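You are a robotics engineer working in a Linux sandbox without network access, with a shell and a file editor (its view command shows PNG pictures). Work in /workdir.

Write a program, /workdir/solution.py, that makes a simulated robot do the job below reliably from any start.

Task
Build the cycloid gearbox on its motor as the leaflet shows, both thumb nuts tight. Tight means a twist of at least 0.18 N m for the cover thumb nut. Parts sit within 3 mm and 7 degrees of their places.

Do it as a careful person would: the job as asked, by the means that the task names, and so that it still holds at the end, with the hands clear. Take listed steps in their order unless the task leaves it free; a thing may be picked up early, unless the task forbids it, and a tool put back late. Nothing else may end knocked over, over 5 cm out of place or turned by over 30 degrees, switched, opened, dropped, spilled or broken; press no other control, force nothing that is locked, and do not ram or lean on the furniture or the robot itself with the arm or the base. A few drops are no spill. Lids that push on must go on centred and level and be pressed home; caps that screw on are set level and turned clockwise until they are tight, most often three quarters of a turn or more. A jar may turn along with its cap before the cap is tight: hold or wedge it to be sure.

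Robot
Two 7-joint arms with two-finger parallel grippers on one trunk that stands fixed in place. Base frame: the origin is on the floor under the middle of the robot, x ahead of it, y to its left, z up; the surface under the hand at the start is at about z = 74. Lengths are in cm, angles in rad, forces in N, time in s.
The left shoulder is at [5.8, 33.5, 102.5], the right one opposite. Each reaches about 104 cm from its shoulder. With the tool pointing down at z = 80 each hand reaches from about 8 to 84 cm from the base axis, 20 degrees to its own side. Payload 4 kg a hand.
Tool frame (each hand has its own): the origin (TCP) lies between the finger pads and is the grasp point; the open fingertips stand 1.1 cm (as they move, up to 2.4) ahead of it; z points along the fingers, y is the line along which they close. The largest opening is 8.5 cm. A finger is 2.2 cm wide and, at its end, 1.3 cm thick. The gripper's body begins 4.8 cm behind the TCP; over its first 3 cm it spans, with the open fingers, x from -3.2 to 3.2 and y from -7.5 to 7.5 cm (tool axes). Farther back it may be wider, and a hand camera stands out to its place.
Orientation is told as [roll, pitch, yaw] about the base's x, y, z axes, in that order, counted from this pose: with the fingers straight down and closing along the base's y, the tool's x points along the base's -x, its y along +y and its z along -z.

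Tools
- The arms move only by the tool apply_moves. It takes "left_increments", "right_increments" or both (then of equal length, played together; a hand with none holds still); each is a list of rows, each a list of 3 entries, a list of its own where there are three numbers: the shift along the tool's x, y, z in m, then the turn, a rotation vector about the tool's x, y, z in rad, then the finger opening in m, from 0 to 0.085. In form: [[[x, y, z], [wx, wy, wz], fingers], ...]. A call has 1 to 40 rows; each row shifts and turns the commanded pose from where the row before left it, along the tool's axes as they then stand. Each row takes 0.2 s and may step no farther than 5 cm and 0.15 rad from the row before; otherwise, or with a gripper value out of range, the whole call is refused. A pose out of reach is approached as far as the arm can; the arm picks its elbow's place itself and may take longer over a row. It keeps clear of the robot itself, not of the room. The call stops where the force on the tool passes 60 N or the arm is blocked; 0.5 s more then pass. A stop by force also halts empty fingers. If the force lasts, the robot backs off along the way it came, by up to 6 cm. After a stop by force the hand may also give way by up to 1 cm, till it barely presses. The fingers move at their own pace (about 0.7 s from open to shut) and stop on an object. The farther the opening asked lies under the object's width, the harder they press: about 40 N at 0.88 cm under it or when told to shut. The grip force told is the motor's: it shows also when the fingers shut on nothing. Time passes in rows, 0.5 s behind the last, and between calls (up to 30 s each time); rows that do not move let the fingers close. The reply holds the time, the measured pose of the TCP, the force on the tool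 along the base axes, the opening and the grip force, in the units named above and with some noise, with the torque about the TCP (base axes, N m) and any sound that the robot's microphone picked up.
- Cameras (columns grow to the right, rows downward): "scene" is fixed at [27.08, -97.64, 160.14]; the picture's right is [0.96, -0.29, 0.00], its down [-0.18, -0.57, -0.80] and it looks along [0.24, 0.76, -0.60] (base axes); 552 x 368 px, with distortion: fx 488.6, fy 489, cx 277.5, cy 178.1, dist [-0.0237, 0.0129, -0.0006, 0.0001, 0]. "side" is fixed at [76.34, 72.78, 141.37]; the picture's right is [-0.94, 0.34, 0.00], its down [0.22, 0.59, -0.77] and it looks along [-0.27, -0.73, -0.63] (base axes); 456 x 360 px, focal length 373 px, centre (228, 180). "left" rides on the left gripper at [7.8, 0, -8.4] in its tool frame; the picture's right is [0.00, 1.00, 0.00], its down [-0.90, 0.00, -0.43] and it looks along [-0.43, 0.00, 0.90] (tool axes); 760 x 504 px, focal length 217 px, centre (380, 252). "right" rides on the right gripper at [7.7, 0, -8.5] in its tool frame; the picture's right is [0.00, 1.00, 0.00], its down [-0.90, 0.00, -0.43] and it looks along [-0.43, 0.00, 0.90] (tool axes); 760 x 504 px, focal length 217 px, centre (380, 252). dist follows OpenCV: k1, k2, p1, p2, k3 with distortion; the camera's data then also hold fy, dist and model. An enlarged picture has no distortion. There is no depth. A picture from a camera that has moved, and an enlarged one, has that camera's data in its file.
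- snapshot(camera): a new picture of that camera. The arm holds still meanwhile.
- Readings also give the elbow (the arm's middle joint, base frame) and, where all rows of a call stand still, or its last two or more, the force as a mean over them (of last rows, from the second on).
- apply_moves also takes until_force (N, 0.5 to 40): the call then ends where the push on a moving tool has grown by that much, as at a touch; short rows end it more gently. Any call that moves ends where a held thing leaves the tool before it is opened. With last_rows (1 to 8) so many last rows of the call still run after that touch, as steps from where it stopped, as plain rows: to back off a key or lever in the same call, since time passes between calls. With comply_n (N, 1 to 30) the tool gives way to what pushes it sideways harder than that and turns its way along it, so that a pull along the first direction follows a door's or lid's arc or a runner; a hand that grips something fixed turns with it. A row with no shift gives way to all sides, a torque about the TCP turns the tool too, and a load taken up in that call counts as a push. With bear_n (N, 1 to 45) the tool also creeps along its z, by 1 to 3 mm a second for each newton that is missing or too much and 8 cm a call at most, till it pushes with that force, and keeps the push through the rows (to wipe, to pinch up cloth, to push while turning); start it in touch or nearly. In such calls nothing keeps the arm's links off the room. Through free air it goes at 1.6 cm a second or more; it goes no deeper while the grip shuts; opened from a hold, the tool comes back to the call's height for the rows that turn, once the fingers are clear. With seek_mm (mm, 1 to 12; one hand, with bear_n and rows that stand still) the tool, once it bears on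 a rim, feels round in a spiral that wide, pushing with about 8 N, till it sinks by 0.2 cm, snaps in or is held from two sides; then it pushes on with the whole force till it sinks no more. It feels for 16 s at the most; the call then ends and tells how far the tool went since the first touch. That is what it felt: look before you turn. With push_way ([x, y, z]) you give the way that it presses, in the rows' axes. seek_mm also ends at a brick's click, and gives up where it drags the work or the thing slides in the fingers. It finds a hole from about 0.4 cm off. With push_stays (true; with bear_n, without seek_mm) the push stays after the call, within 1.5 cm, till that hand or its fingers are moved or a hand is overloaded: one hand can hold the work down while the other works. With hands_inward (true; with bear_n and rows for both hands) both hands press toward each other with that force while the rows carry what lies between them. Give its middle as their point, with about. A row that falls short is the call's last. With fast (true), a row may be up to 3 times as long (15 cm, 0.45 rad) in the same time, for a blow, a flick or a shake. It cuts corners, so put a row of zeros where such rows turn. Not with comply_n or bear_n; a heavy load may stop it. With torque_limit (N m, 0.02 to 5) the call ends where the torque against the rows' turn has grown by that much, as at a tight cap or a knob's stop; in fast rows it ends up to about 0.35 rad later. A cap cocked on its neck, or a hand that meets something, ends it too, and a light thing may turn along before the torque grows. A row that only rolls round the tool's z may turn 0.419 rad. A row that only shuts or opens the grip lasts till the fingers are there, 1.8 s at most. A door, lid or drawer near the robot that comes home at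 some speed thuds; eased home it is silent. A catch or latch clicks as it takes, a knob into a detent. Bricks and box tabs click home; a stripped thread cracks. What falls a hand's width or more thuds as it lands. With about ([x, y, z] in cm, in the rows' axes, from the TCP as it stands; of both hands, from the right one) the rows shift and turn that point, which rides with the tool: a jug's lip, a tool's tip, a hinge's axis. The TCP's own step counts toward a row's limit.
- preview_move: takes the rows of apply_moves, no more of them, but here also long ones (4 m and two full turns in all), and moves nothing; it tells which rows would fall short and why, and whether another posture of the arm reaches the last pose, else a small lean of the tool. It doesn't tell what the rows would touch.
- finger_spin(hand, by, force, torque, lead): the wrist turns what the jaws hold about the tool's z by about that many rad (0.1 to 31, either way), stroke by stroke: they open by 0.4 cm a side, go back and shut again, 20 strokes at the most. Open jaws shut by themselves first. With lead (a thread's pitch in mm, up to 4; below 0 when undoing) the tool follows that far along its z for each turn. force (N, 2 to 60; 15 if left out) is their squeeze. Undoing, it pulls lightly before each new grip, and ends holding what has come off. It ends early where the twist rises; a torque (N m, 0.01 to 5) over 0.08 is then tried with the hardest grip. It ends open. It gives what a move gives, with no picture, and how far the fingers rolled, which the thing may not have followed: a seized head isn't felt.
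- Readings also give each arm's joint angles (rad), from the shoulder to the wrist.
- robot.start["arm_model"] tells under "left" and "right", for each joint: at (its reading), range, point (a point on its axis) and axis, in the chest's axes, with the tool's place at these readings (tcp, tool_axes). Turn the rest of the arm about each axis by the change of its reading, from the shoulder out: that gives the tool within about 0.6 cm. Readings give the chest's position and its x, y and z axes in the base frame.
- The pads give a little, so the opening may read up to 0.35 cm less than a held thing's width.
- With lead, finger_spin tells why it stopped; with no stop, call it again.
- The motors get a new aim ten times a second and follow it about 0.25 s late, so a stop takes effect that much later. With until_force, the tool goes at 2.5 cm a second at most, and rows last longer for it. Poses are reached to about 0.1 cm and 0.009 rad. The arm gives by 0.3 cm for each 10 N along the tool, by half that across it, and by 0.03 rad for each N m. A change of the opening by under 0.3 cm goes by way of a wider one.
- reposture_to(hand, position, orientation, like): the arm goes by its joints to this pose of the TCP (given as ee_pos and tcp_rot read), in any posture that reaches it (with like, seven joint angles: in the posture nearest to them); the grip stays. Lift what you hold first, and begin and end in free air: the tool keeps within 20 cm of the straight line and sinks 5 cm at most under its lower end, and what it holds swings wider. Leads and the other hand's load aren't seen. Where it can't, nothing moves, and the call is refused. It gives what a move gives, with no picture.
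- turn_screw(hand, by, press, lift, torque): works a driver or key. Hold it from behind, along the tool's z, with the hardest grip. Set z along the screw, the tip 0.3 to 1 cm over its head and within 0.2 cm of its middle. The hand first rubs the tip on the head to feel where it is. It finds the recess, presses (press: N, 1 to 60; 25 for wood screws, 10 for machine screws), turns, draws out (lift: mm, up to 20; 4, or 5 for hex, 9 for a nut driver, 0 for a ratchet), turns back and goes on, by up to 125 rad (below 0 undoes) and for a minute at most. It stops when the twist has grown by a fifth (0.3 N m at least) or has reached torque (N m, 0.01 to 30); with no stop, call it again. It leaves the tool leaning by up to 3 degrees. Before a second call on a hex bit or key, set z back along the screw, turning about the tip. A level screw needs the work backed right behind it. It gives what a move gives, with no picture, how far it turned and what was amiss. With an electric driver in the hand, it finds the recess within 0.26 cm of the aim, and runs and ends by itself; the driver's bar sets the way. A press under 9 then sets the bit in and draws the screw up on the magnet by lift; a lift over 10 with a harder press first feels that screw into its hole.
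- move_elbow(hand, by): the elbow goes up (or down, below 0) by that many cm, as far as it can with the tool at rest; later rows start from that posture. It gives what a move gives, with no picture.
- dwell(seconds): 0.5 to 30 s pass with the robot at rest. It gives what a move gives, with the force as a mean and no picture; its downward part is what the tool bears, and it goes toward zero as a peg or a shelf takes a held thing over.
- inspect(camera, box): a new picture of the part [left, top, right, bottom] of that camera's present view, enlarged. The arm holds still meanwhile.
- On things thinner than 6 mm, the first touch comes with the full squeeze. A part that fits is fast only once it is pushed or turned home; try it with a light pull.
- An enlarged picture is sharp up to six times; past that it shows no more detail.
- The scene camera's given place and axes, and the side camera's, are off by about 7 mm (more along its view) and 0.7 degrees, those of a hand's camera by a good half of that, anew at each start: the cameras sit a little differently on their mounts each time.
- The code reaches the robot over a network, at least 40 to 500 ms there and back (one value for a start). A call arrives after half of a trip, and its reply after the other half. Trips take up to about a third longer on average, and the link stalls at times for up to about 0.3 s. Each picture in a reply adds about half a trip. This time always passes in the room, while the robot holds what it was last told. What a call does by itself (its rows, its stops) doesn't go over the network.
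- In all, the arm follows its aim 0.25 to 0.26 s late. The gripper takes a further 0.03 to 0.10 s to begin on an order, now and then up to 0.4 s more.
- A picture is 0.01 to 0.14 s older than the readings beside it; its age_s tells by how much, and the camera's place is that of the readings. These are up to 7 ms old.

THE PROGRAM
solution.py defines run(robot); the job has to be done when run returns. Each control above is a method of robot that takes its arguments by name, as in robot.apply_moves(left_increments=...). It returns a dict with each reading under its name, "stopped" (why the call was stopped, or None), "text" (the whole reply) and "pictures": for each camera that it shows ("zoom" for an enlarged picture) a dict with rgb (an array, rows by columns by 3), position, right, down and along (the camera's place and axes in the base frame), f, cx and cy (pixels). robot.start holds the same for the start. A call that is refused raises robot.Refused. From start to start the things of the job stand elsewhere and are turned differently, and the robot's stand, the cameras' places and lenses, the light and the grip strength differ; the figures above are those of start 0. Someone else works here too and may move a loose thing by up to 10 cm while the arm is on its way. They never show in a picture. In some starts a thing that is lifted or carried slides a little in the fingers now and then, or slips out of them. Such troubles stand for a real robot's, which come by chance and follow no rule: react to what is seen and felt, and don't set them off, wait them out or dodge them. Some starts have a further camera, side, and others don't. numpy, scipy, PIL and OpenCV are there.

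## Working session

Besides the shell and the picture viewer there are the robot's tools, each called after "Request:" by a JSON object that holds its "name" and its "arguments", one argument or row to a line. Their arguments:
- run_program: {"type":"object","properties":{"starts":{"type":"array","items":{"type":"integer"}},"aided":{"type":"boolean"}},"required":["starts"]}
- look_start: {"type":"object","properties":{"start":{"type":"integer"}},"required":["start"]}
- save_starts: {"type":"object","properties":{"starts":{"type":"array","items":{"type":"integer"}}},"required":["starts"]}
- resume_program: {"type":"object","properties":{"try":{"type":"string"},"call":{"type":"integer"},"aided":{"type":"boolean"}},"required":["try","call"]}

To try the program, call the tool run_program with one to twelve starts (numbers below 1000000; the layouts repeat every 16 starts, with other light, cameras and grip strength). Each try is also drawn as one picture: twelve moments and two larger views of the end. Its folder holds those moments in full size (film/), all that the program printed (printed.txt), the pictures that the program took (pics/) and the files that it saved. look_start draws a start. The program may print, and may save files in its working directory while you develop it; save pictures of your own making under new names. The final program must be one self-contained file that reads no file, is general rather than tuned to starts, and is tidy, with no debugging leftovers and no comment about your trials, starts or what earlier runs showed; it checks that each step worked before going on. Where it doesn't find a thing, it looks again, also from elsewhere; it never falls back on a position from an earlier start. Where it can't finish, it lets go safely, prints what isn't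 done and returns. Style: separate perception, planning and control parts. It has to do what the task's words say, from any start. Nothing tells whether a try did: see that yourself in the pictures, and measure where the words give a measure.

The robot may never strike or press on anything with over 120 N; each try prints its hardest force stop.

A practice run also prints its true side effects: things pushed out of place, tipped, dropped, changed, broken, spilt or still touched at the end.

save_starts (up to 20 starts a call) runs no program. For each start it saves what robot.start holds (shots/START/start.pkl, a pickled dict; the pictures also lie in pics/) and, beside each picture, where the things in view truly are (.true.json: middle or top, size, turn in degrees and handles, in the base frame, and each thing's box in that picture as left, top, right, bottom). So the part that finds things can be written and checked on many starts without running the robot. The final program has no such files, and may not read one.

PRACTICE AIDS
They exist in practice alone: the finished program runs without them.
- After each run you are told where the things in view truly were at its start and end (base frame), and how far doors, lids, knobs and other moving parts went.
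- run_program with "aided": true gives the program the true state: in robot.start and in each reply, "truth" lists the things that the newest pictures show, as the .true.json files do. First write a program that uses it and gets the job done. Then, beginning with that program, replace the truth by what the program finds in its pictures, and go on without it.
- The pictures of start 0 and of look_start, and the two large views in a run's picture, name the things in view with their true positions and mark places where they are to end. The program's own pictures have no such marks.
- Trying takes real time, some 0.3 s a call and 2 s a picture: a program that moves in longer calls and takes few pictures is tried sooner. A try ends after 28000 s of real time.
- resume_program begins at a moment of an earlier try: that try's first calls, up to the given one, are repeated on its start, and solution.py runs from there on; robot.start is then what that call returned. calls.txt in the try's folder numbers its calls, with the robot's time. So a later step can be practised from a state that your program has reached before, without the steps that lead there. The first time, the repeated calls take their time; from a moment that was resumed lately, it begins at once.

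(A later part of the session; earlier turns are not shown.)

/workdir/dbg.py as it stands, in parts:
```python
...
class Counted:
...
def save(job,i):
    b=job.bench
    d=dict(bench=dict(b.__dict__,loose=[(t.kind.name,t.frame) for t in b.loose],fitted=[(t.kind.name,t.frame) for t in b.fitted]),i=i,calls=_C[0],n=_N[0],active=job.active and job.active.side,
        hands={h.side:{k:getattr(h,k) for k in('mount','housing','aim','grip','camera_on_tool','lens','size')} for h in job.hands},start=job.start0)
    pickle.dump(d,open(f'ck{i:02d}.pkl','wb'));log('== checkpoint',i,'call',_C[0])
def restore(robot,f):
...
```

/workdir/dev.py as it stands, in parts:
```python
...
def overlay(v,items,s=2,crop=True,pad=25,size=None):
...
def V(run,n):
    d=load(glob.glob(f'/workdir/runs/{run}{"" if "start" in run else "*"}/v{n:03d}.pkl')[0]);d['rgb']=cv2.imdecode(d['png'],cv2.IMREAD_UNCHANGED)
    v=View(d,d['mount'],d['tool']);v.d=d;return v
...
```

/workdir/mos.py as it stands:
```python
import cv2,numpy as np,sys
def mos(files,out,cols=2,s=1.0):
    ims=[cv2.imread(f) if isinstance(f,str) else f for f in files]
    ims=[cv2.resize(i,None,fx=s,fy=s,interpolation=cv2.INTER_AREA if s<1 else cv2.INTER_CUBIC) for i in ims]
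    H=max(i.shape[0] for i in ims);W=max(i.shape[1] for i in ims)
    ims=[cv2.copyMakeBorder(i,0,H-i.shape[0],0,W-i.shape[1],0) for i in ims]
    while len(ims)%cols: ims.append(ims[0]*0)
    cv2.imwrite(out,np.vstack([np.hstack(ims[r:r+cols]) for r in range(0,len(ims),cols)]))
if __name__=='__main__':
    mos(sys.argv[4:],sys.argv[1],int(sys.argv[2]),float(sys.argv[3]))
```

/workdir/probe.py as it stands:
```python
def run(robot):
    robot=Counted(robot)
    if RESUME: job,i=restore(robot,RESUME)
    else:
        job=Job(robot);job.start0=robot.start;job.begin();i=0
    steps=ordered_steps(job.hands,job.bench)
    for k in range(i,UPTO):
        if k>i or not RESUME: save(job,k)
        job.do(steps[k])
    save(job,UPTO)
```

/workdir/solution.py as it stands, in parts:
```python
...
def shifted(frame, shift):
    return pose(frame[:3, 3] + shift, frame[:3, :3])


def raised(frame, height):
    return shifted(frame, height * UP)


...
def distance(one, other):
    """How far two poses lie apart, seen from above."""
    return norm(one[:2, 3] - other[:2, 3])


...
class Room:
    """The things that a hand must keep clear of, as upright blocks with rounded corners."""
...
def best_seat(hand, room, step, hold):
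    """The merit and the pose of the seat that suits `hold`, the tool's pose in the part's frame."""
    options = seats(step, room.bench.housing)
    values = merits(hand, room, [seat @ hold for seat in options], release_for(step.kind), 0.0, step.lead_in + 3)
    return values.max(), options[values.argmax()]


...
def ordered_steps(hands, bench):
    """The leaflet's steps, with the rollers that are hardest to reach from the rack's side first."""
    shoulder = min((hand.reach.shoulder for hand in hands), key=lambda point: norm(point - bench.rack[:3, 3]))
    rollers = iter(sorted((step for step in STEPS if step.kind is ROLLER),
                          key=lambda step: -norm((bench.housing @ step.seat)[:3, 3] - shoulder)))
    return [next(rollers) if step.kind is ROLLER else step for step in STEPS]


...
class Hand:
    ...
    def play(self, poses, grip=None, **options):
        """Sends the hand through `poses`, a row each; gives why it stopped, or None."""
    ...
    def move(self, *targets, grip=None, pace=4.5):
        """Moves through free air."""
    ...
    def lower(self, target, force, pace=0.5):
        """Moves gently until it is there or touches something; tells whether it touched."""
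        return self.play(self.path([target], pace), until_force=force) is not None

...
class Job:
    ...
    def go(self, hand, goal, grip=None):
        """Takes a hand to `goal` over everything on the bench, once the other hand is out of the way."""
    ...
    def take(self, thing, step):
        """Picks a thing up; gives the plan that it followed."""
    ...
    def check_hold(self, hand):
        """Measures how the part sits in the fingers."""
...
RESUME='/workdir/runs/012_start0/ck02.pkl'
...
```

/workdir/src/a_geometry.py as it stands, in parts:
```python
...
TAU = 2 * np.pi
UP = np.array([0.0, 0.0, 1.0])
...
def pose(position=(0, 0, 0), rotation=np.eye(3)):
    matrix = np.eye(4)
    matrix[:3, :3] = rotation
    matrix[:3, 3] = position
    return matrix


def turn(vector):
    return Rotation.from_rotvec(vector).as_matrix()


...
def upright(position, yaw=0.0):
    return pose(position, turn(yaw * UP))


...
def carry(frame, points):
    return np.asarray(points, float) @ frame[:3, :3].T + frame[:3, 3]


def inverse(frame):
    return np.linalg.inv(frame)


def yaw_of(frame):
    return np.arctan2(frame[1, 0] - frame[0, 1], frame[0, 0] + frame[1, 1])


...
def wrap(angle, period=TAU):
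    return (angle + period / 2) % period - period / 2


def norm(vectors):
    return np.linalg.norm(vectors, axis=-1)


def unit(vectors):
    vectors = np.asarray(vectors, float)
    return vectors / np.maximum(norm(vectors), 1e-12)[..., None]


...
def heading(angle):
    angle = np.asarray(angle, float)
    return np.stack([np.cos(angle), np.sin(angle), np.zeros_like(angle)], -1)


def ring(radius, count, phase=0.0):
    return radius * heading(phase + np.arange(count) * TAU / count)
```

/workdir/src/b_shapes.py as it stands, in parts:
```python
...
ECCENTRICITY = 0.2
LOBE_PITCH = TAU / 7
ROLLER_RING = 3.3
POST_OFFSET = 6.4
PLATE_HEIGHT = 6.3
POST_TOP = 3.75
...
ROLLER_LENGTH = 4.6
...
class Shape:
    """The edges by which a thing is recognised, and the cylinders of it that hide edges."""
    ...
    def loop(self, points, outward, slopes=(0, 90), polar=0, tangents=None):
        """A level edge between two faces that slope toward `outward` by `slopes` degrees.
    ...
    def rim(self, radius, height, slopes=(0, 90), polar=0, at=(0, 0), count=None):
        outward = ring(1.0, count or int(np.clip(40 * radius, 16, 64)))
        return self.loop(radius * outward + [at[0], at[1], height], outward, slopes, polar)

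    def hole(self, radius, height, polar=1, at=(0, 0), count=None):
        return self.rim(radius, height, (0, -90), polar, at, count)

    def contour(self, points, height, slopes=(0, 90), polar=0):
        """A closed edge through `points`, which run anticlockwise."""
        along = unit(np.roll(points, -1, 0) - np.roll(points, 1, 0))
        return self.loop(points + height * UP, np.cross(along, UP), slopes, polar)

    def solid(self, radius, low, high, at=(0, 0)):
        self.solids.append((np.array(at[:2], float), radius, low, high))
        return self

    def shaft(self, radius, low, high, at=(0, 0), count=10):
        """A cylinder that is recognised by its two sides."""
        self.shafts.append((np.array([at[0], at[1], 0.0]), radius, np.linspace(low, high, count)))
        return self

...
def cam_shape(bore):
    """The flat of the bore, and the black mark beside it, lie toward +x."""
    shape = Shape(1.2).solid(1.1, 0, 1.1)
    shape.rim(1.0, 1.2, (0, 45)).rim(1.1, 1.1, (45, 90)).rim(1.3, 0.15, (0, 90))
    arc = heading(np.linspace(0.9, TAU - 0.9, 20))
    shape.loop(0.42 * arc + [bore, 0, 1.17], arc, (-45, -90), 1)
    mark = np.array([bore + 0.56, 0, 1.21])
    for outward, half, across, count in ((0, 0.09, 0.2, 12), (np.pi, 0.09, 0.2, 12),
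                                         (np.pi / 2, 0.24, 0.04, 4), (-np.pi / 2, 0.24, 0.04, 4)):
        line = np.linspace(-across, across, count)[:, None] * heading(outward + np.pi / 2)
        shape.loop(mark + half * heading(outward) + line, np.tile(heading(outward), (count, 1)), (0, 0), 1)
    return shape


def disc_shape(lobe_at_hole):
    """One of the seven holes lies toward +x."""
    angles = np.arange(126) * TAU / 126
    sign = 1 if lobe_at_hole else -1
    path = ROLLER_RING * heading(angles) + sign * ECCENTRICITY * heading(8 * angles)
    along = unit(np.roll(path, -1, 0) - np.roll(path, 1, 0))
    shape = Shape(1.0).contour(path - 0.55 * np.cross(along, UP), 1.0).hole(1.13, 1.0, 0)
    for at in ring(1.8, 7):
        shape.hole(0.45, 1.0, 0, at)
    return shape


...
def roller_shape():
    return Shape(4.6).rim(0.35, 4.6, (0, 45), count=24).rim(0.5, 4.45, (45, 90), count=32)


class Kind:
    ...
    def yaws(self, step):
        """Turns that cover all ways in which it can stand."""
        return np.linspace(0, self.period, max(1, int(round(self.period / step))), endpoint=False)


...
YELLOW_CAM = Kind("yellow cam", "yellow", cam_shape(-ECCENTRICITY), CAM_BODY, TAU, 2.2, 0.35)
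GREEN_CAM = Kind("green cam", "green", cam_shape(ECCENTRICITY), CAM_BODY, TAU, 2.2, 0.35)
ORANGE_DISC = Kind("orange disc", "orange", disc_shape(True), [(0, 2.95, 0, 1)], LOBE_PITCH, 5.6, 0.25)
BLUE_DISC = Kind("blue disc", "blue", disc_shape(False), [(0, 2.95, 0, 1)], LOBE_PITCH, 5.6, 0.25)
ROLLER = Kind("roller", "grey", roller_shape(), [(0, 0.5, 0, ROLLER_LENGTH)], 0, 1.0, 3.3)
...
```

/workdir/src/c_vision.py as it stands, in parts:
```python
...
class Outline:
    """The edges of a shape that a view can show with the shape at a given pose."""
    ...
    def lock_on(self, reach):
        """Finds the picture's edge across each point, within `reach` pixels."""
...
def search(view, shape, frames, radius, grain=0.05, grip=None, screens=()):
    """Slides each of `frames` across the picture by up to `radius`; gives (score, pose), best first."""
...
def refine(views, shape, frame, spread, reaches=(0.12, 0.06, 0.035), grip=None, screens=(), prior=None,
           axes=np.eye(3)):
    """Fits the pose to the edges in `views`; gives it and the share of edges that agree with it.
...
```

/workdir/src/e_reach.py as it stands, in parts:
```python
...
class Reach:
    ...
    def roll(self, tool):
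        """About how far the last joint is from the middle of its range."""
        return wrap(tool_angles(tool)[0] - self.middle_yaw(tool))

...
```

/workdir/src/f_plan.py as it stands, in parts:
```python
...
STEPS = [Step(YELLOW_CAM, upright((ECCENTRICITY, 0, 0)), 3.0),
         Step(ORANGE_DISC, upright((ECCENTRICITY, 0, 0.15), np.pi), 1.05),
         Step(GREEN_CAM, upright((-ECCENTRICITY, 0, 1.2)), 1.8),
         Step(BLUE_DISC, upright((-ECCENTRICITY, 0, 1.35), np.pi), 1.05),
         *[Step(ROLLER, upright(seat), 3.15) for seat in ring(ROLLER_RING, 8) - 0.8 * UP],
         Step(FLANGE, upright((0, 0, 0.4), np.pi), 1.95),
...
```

View /workdir/v/a.png

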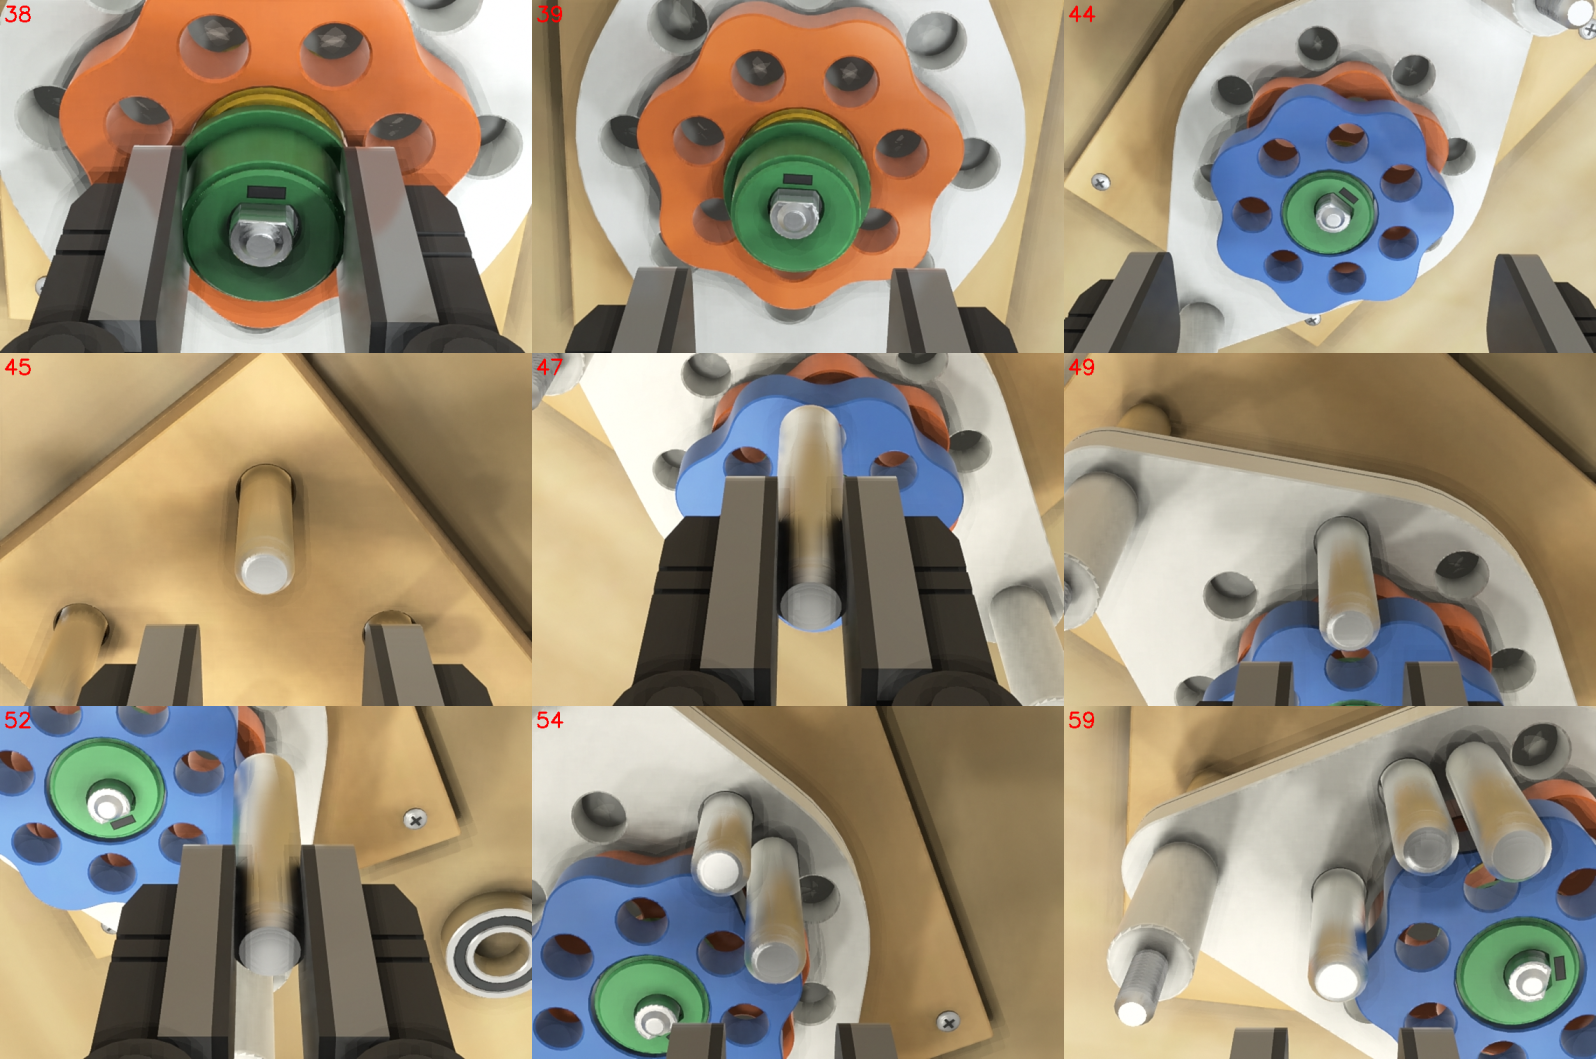

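```bash
cd /workdir && sed -i 's/^PLATE_HEIGHT = 6.3/PLATE_HEIGHT = 6.2/' src/b_shapes.py && sed -i 's/ring(ROLLER_RING, 8) - 0.8 \* UP/ring(ROLLER_RING, 8) - UP/; s/upright(seat), 3.15)/upright(seat), 3.35)/' src/f_plan.py && cat > t18.py <<'E'
from dev import *
for n in(39,43,44,49,52,54,59):
    v=V('013',n);H=v.d['housing'];out=[]
    for st in STEPS[2:4]:
        if n==39 and st.kind is BLUE_DISC: continue
        F=H@st.seat
        sc,f=search(v,st.kind.shape,[F@upright([0,0,0],a) for a in np.arange(-.4,.41,.04)],.4,grip=v.d['opening'])[0]
        f,ag=refine([v],st.kind.shape,f,(.2,.2,0,0,0,.1),grip=v.d['opening'])
        e=inverse(H)@f;out.append(f'{sc:.2f} {ag:.2f} {e[:2,3]} {np.degrees(wrap(yaw_of(inverse(F)@f))):.1f}')
    print(n,*out,sep=' | ')
ims=[]
for n,c in((45,(380,250)),(46,(380,250)),(47,(380,250)),(52,(380,250)),(57,(380,250))):
    v=V('013',n);ims.append(cv2.resize(v.rgb[30:450,280:480,::-1],None,fx=1.8,fy=1.8,interpolation=cv2.INTER_CUBIC))
mos(ims,'v/a.png',5)
E
python3 t18.py
```

```text
39 | 0.55 0.57 [-0.223 -0.002] 0.4
43 | 0.51 0.63 [-0.21  -0.012] -2.9 | 0.73 0.56 [-0.101  0.007] 0.4
44 | 0.54 0.56 [-0.221 -0.031] -2.3 | 0.77 0.61 [-0.135 -0.026] -0.0
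49 | 0.47 0.23 [-0.754 -0.127] 18.3 | 0.62 0.68 [-0.026 -0.028] 5.3
52 | 0.66 0.62 [-0.136 -0.037] 0.7 | 0.75 0.67 [-0.078 -0.065] 3.1
54 | 0.60 0.49 [-0.113 -0.11 ] 25.3 | 0.74 0.64 [-0.067 -0.111] -20.4
59 | 0.59 0.61 [-0.124 -0.097] 19.8 | 0.65 0.62 [-0.08  -0.109] -10.7
```

View /workdir/v/a.png

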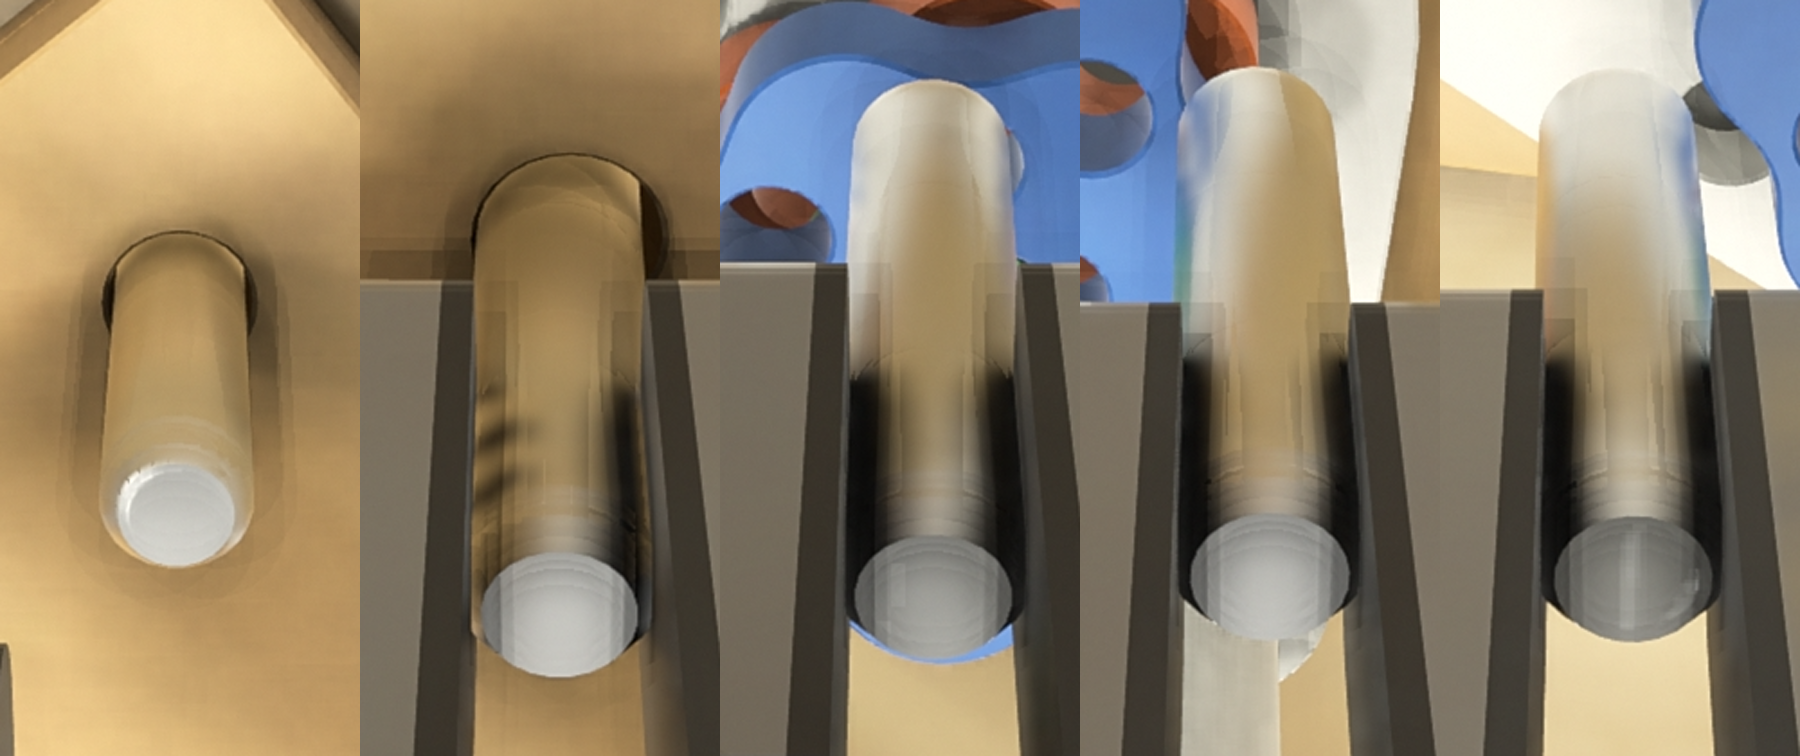

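```bash
cd /workdir && cat > fitdim.py <<'E'
from dev import *
def fitdim(items,mk,p0,reaches=(8,5,3,2,2),zfree=False):
    """items: (view, frame, spread6); common dims p"""
    n=len(p0);x=np.r_[p0,np.zeros(6*len(items))]
    def F(x,k):
        d=x[n+6*k:n+6*k+6]*items[k][2];return items[k][1]@pose(d[:3],turn(d[3:]))
    for reach in reaches:
        O=[Outline(v,mk(*x[:n]),F(x,k),v.d['opening']).lock_on(reach) for k,(v,_,_) in enumerate(items)]
        def res(y):
            out=[(y[:n]-x[:n])*3,y[n:]];sh=mk(*y[:n])
            for k,o in enumerate(O):
                o2=Outline(o.view,sh,F(y,k));idx=np.argmin(norm(o.pixels[:,None]-o2.pixels[None])+1000*(o.groups[:,None]!=o2.groups[None]),1)
                out.append(o.weights*np.sum((o2.pixels[idx]-o.found)*o.normals,1))
            return np.concatenate(out)
        r=least_squares(res,x,loss='cauchy',f_scale=reach/4,max_nfev=8,x_scale='jac');x=r.x
    return x[:n],[F(x,k) for k in range(len(items))]
def start(v,shape,z,xy=None,yaws=(0,),rad=1.):
    p=carry(v.tool,[0,0,2.4]) if xy is None else np.r_[xy,0];p[2]=z
    return search(v,shape,[upright(p,a) for a in yaws],rad,grip=v.d['opening'])[0][1]
E
cat > t19.py <<'E'
from fitdim import *
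def rol(rt,ch,r): return Shape(4.6).rim(rt,4.6,(0,45),count=32).rim(r,ch,(90,135),count=40).shaft(r,.3,4.3,count=24)
I=[]
for n in(47,52,57):
    v=V('013',n);f=start(v,rol(.41,.09,.5),v.tool[2,3]-2.4-3.2);I.append((v,f,np.array([.3,.3,.02,.02,.02,0])))
p,Fs=fitdim(I,rol,[.41,.09,.5]);print(p)
for (v,_,_),f in zip(I,Fs): e=inverse(v.tool)@f;print(e[:3,3],e[:3,2])
ims=[overlay(v,[(rol(*p),f,v.d['opening'])],2,size=600) for (v,_,_),f in zip(I,Fs)]
def cam(bore):
    def mk(rt,r,ch,rf,hf,rb,mx,mw,ml):
        shape = Shape(1.2).solid(r, 0, 1.2-ch)
        shape.rim(rt, 1.2, (0, 45)).rim(r, 1.2-ch, (45, 90)).rim(rf, hf, (0, 90))
        arc = heading(np.linspace(0.9, TAU - 0.9, 20))
        shape.loop(rb * arc + [bore, 0, 1.2], arc, (0, -90), 1)
        mark = np.array([bore + mx, 0, 1.21])
        for outward, half, across, count in ((0, mw, 0.2, 12), (np.pi, mw, 0.2, 12),(np.pi / 2, ml, 0.04, 4), (-np.pi / 2, ml, 0.04, 4)):
            line = np.linspace(-across, across, count)[:, None] * heading(outward + np.pi / 2)
            shape.loop(mark + half * heading(outward) + line, np.tile(heading(outward), (count, 1)), (0, 0), 1)
        return shape
    return mk
for bore,L,k in((-.2,[('012',15),('012',16),('012',25),('012',26)],YELLOW_CAM),(.2,[('013',35),('013',36)],GREEN_CAM)):
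    I=[]
    for r,n in L:
        v=V(r,n);f=start(v,k.shape,v.d['housing'][2,3]-6.2,yaws=k.yaws(.08));I.append((v,f,np.array([.3,.3,0,0,0,.1])))
    p,Fs=fitdim(I,cam(bore),[1,1.1,.1,1.3,.15,.44,.56,.09,.24]);print(p)
    ims+=[overlay(v,[(cam(bore)(*p),f,v.d['opening'])],3,size=600) for (v,_,_),f in list(zip(I,Fs))[-2:-1 if bore>0 else None]]
def disc(sign):
    def mk(off,rb,rh,R):
        angles = np.arange(126) * TAU / 126
        path = ROLLER_RING * heading(angles) + sign * ECCENTRICITY * heading(8 * angles)
        along = unit(np.roll(path, -1, 0) - np.roll(path, 1, 0))
        shape = Shape(1.0).contour(path - off * np.cross(along, UP), 1.0).hole(rb, 1.0, 0)
        for at in ring(R, 7): shape.hole(rh, 1.0, 0, at)
        return shape
    return mk
for sign,L,k in((1,[('012',30),('012',31)],ORANGE_DISC),(-1,[('013',40),('013',41)],BLUE_DISC)):
    I=[]
    for r,n in L:
        v=V(r,n);f=start(v,k.shape,v.d['housing'][2,3]-6.2,yaws=k.yaws(.03));I.append((v,f,np.array([.3,.3,0,0,0,.1])))
    p,Fs=fitdim(I,disc(sign),[.55,1.13,.45,1.8]);print(p)
mos(ims,'v/a.png',3)
E
timeout 550 python3 t19.py
```

```text
[0.373 0.247 0.493]
[0.192 0.069 5.44 ] [ 0.001 -0.001 -1.   ]
[0.472 0.02  5.6  ] [-0.007  0.007 -1.   ]
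[-0.966 -0.663  5.603] [-0.001 -0.01  -1.   ]
[0.979 1.108 0.139 1.332 0.124 0.479 0.528 0.089 0.241]
[0.999 1.097 0.144 1.333 0.076 0.465 0.554 0.092 0.244]
[0.542 1.132 0.451 1.843]
[0.546 1.13  0.451 1.841]
```

View /workdir/v/a.png

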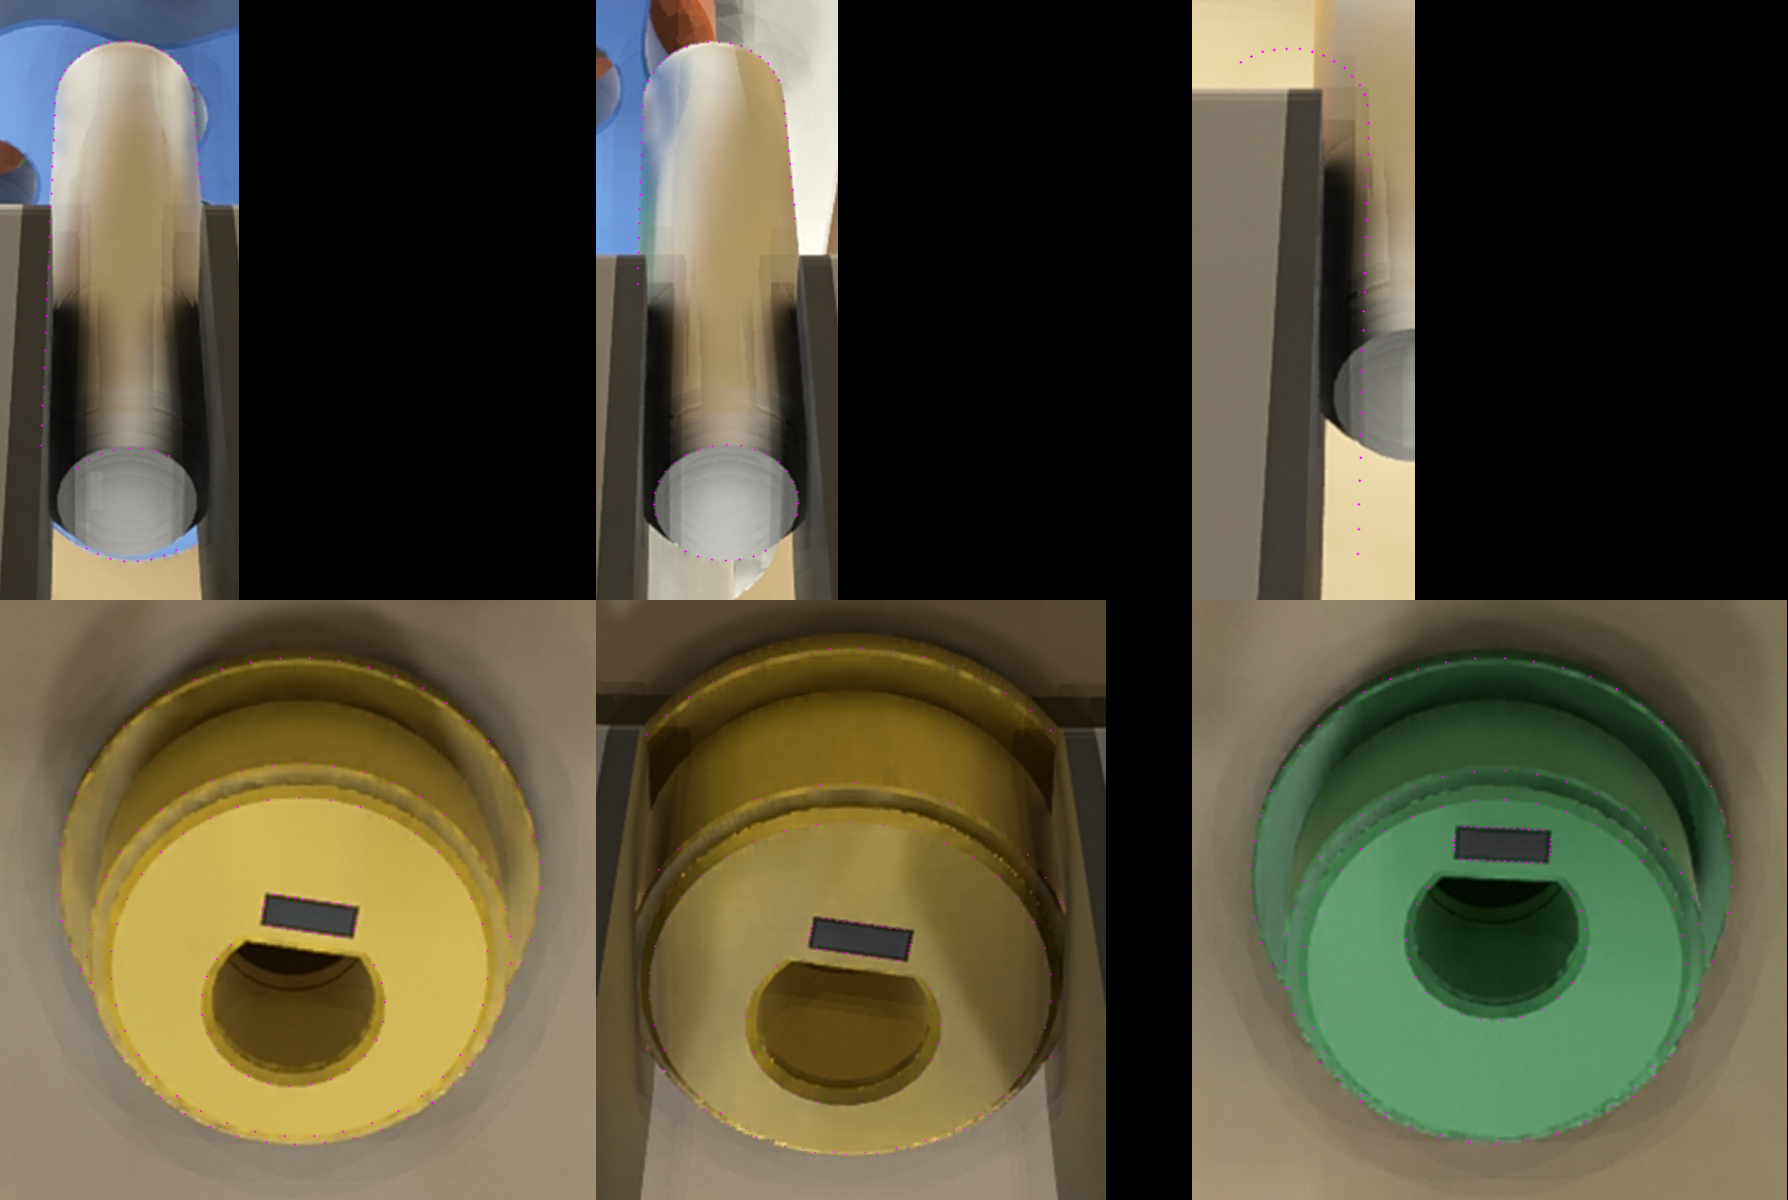

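```bash
cd /workdir && python3 - <<'E'
s=open('src/b_shapes.py').read()
s=s.replace('''    shape.rim(1.0, 1.2, (0, 45)).rim(1.1, 1.1, (45, 90)).rim(1.3, 0.15, (0, 90))''','''    shape.rim(0.985, 1.2, (0, 45)).rim(1.1, 1.06, (45, 90)).rim(1.33, 0.1, (0, 90))''')
s=s.replace('''shape.loop(0.42 * arc + [bore, 0, 1.17], arc, (-45, -90), 1)''','''shape.loop(0.47 * arc + [bore, 0, 1.2], arc, (0, -90), 0)''')
s=s.replace('bore + 0.56','1.06 * bore + 0.54').replace('ring(1.8, 7)','ring(PIN_RING, 7)').replace('ROLLER_RING = 3.3\n','ROLLER_RING = 3.3\nPIN_RING = 1.84\n').replace('path - 0.55 *','path - 0.545 *')
s=s.replace('''    return Shape(4.6).rim(0.35, 4.6, (0, 45), count=24).rim(0.5, 4.45, (45, 90), count=32)''','''    shape = Shape(ROLLER_LENGTH).rim(0.375, ROLLER_LENGTH, (0, 45), count=32)
    return shape.rim(0.5, 0.25, (90, 135), count=40).shaft(0.5, 0.4, 3.0, count=14)''')
open('src/b_shapes.py','w').write(s)
E
cat > t20.py <<'E'
from fitdim import *
def rol(rt,ch,r): return Shape(4.6).rim(rt,4.6,(0,45),count=32).rim(r,ch,(90,135),count=40).shaft(r,.4,2.6,count=24)
I=[]
for n,x in((47,.2),(52,.47),(57,.4)):
    v=V('013',n);f=v.tool@pose([x,.03,5.58],np.diag([1,-1,-1.]));f=max([(sc,g) for sc,g in search(v,rol(.375,.25,.5),[f],.25)],key=lambda a:a[0])[1]
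    I.append((v,f,np.array([.3,.3,.03,.01,.01,0])))
p,Fs=fitdim(I,rol,[.375,.25,.5],(6,4,3,2,2));print(p)
for (v,_,_),f in zip(I,Fs): e=inverse(v.tool)@f;print(e[:3,3],e[:3,2])
for n in (45,50,55,46,51,56):
    v=V('013',n);top=Shape(4.6).rim(.375,4.6,(0,45),count=32);f=start(v,top,v.d['housing'][2,3]-5.6,rad=1.);f,a=refine([v],top,f,(.3,.3,0,0,0,0));print(n,f[:3,3],a,(inverse(v.tool)@f)[:3,3])
E
timeout 550 python3 t20.py
cat > probe_map.py <<'E'
def run(robot):
    robot=Counted(robot)
    job,i=restore(robot,RESUME)
    steps=ordered_steps(job.hands,job.bench);step=steps[i]
    thing=min((t for t in job.bench.loose if t.kind is ROLLER),key=lambda t:distance(t.frame,job.bench.housing@step.seat))
    hand=job.take(thing,step).hand
    _,seat=best_seat(hand,Room(job.bench,thing),step,hand.hold)
    job.go(hand,raised(seat,5.3)@hand.hold);job.check_hold(hand)
    out=unit((seat[:3,3]-job.bench.housing[:3,3])*[1,1,0]);tan=np.cross(UP,out)
    hand.move(shifted(raised(seat,1.3),.1*out)@hand.hold,pace=1.);job.check_hold(hand)
    rng=np.random.default_rng(0);D=[]
    for k in range(70):
        a,b=rng.uniform(-.1,.2),rng.uniform(-.16,.16)
        S=shifted(seat,a*out+b*tan)
        hand.play([raised(hand.aim,seat[2,3]+1.25-(hand.aim@inverse(hand.hold))[2,3]),raised(S,1.25)@hand.hold])
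        p0=(hand.tool@inverse(hand.hold))[:3,3]-seat[:3,3]
        t=hand.lower(raised(S,.5)@hand.hold,3,.15)
        p=(hand.tool@inverse(hand.hold))[:3,3]-seat[:3,3]
        D.append([a,b,p0@out,p0@tan,p@out,p@tan,p[2],t,hand.force@out,hand.force@tan,hand.force[2]])
    np.save('map.npy',D)
    hand.move(raised(seat,1.3)@hand.hold,pace=.5);job.check_hold(hand)
E
( cat src/[a-h]_*.py dbg.py; echo "RESUME='/workdir/runs/013_start0/ck04.pkl'"; cat probe_map.py ) > solution.py
```

```text
[0.37  0.258 0.493]
[0.206 0.068 5.423] [ 0.001 -0.001 -1.   ]
[0.486 0.019 5.579] [-0.007  0.007 -1.   ]
[0.381 0.007 5.584] [-0.004  0.01  -1.   ]
45 [ 50.596 -23.293  74.556] 0.90625 [ 0.194 -0.197  9.897]
50 [ 51.826 -27.281  74.556] 0.96875 [-0.129  0.07   9.565]
55 [ 45.75  -24.942  74.556] 0.90625 [-0.235  0.013  9.723]
46 [ 50.496 -23.32   74.556] 1.0 [0.054 0.058 5.61 ]
51 [ 51.849 -27.328  74.556] 1.0 [0.413 0.053 5.651]
56 [ 45.716 -24.992  74.556] 1.0 [0.287 0.055 5.689]
```

```bash
cd /workdir; ls; wc -l src/*.py; cat mk.sh; cat probe_map.py
```

```text
benches.pkl
cal0.npy
cal1.npy
dbg.py
dev.py
fitdim.py
geo.py
lg.sh
lib0.py
mk.sh
mos.py
pics
probe.py
probe_map.py
runs
shots
show.py
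solution.py
src
start0
t1.py
t10.py
t11.py
t12.py
t13.py
t14.py
t15.py
t16.py
t17.py
t18.py
t19.py
t2.py
t20.py
t3.py
t4.py
t5.py
t6.py
t7.py
t8.py
t9.py
v
   94 src/a_geometry.py
  203 src/b_shapes.py
  220 src/c_vision.py
  182 src/d_survey.py
   87 src/e_reach.py
  243 src/f_plan.py
  130 src/g_control.py
  179 src/h_job.py
 1338 total
#!/bin/bash
# mk.sh UPTO [checkpoint]
( cat src/[a-h]_*.py dbg.py; echo "UPTO=$1"; echo "RESUME='$2'"; cat probe.py ) > solution.py
def run(robot):
    robot=Counted(robot)
    job,i=restore(robot,RESUME)
    steps=ordered_steps(job.hands,job.bench);step=steps[i]
    thing=min((t for t in job.bench.loose if t.kind is ROLLER),key=lambda t:distance(t.frame,job.bench.housing@step.seat))
    hand=job.take(thing,step).hand
    _,seat=best_seat(hand,Room(job.bench,thing),step,hand.hold)
    job.go(hand,raised(seat,5.3)@hand.hold);job.check_hold(hand)
    out=unit((seat[:3,3]-job.bench.housing[:3,3])*[1,1,0]);tan=np.cross(UP,out)
    hand.move(shifted(raised(seat,1.3),.1*out)@hand.hold,pace=1.);job.check_hold(hand)
    rng=np.random.default_rng(0);D=[]
    for k in range(70):
        a,b=rng.uniform(-.1,.2),rng.uniform(-.16,.16)
        S=shifted(seat,a*out+b*tan)
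        hand.play([raised(hand.aim,seat[2,3]+1.25-(hand.aim@inverse(hand.hold))[2,3]),raised(S,1.25)@hand.hold])
        p0=(hand.tool@inverse(hand.hold))[:3,3]-seat[:3,3]
        t=hand.lower(raised(S,.5)@hand.hold,3,.15)
        p=(hand.tool@inverse(hand.hold))[:3,3]-seat[:3,3]
        D.append([a,b,p0@out,p0@tan,p@out,p@tan,p[2],t,hand.force@out,hand.force@tan,hand.force[2]])
    np.save('map.npy',D)
    hand.move(raised(seat,1.3)@hand.hold,pace=.5);job.check_hold(hand)
```

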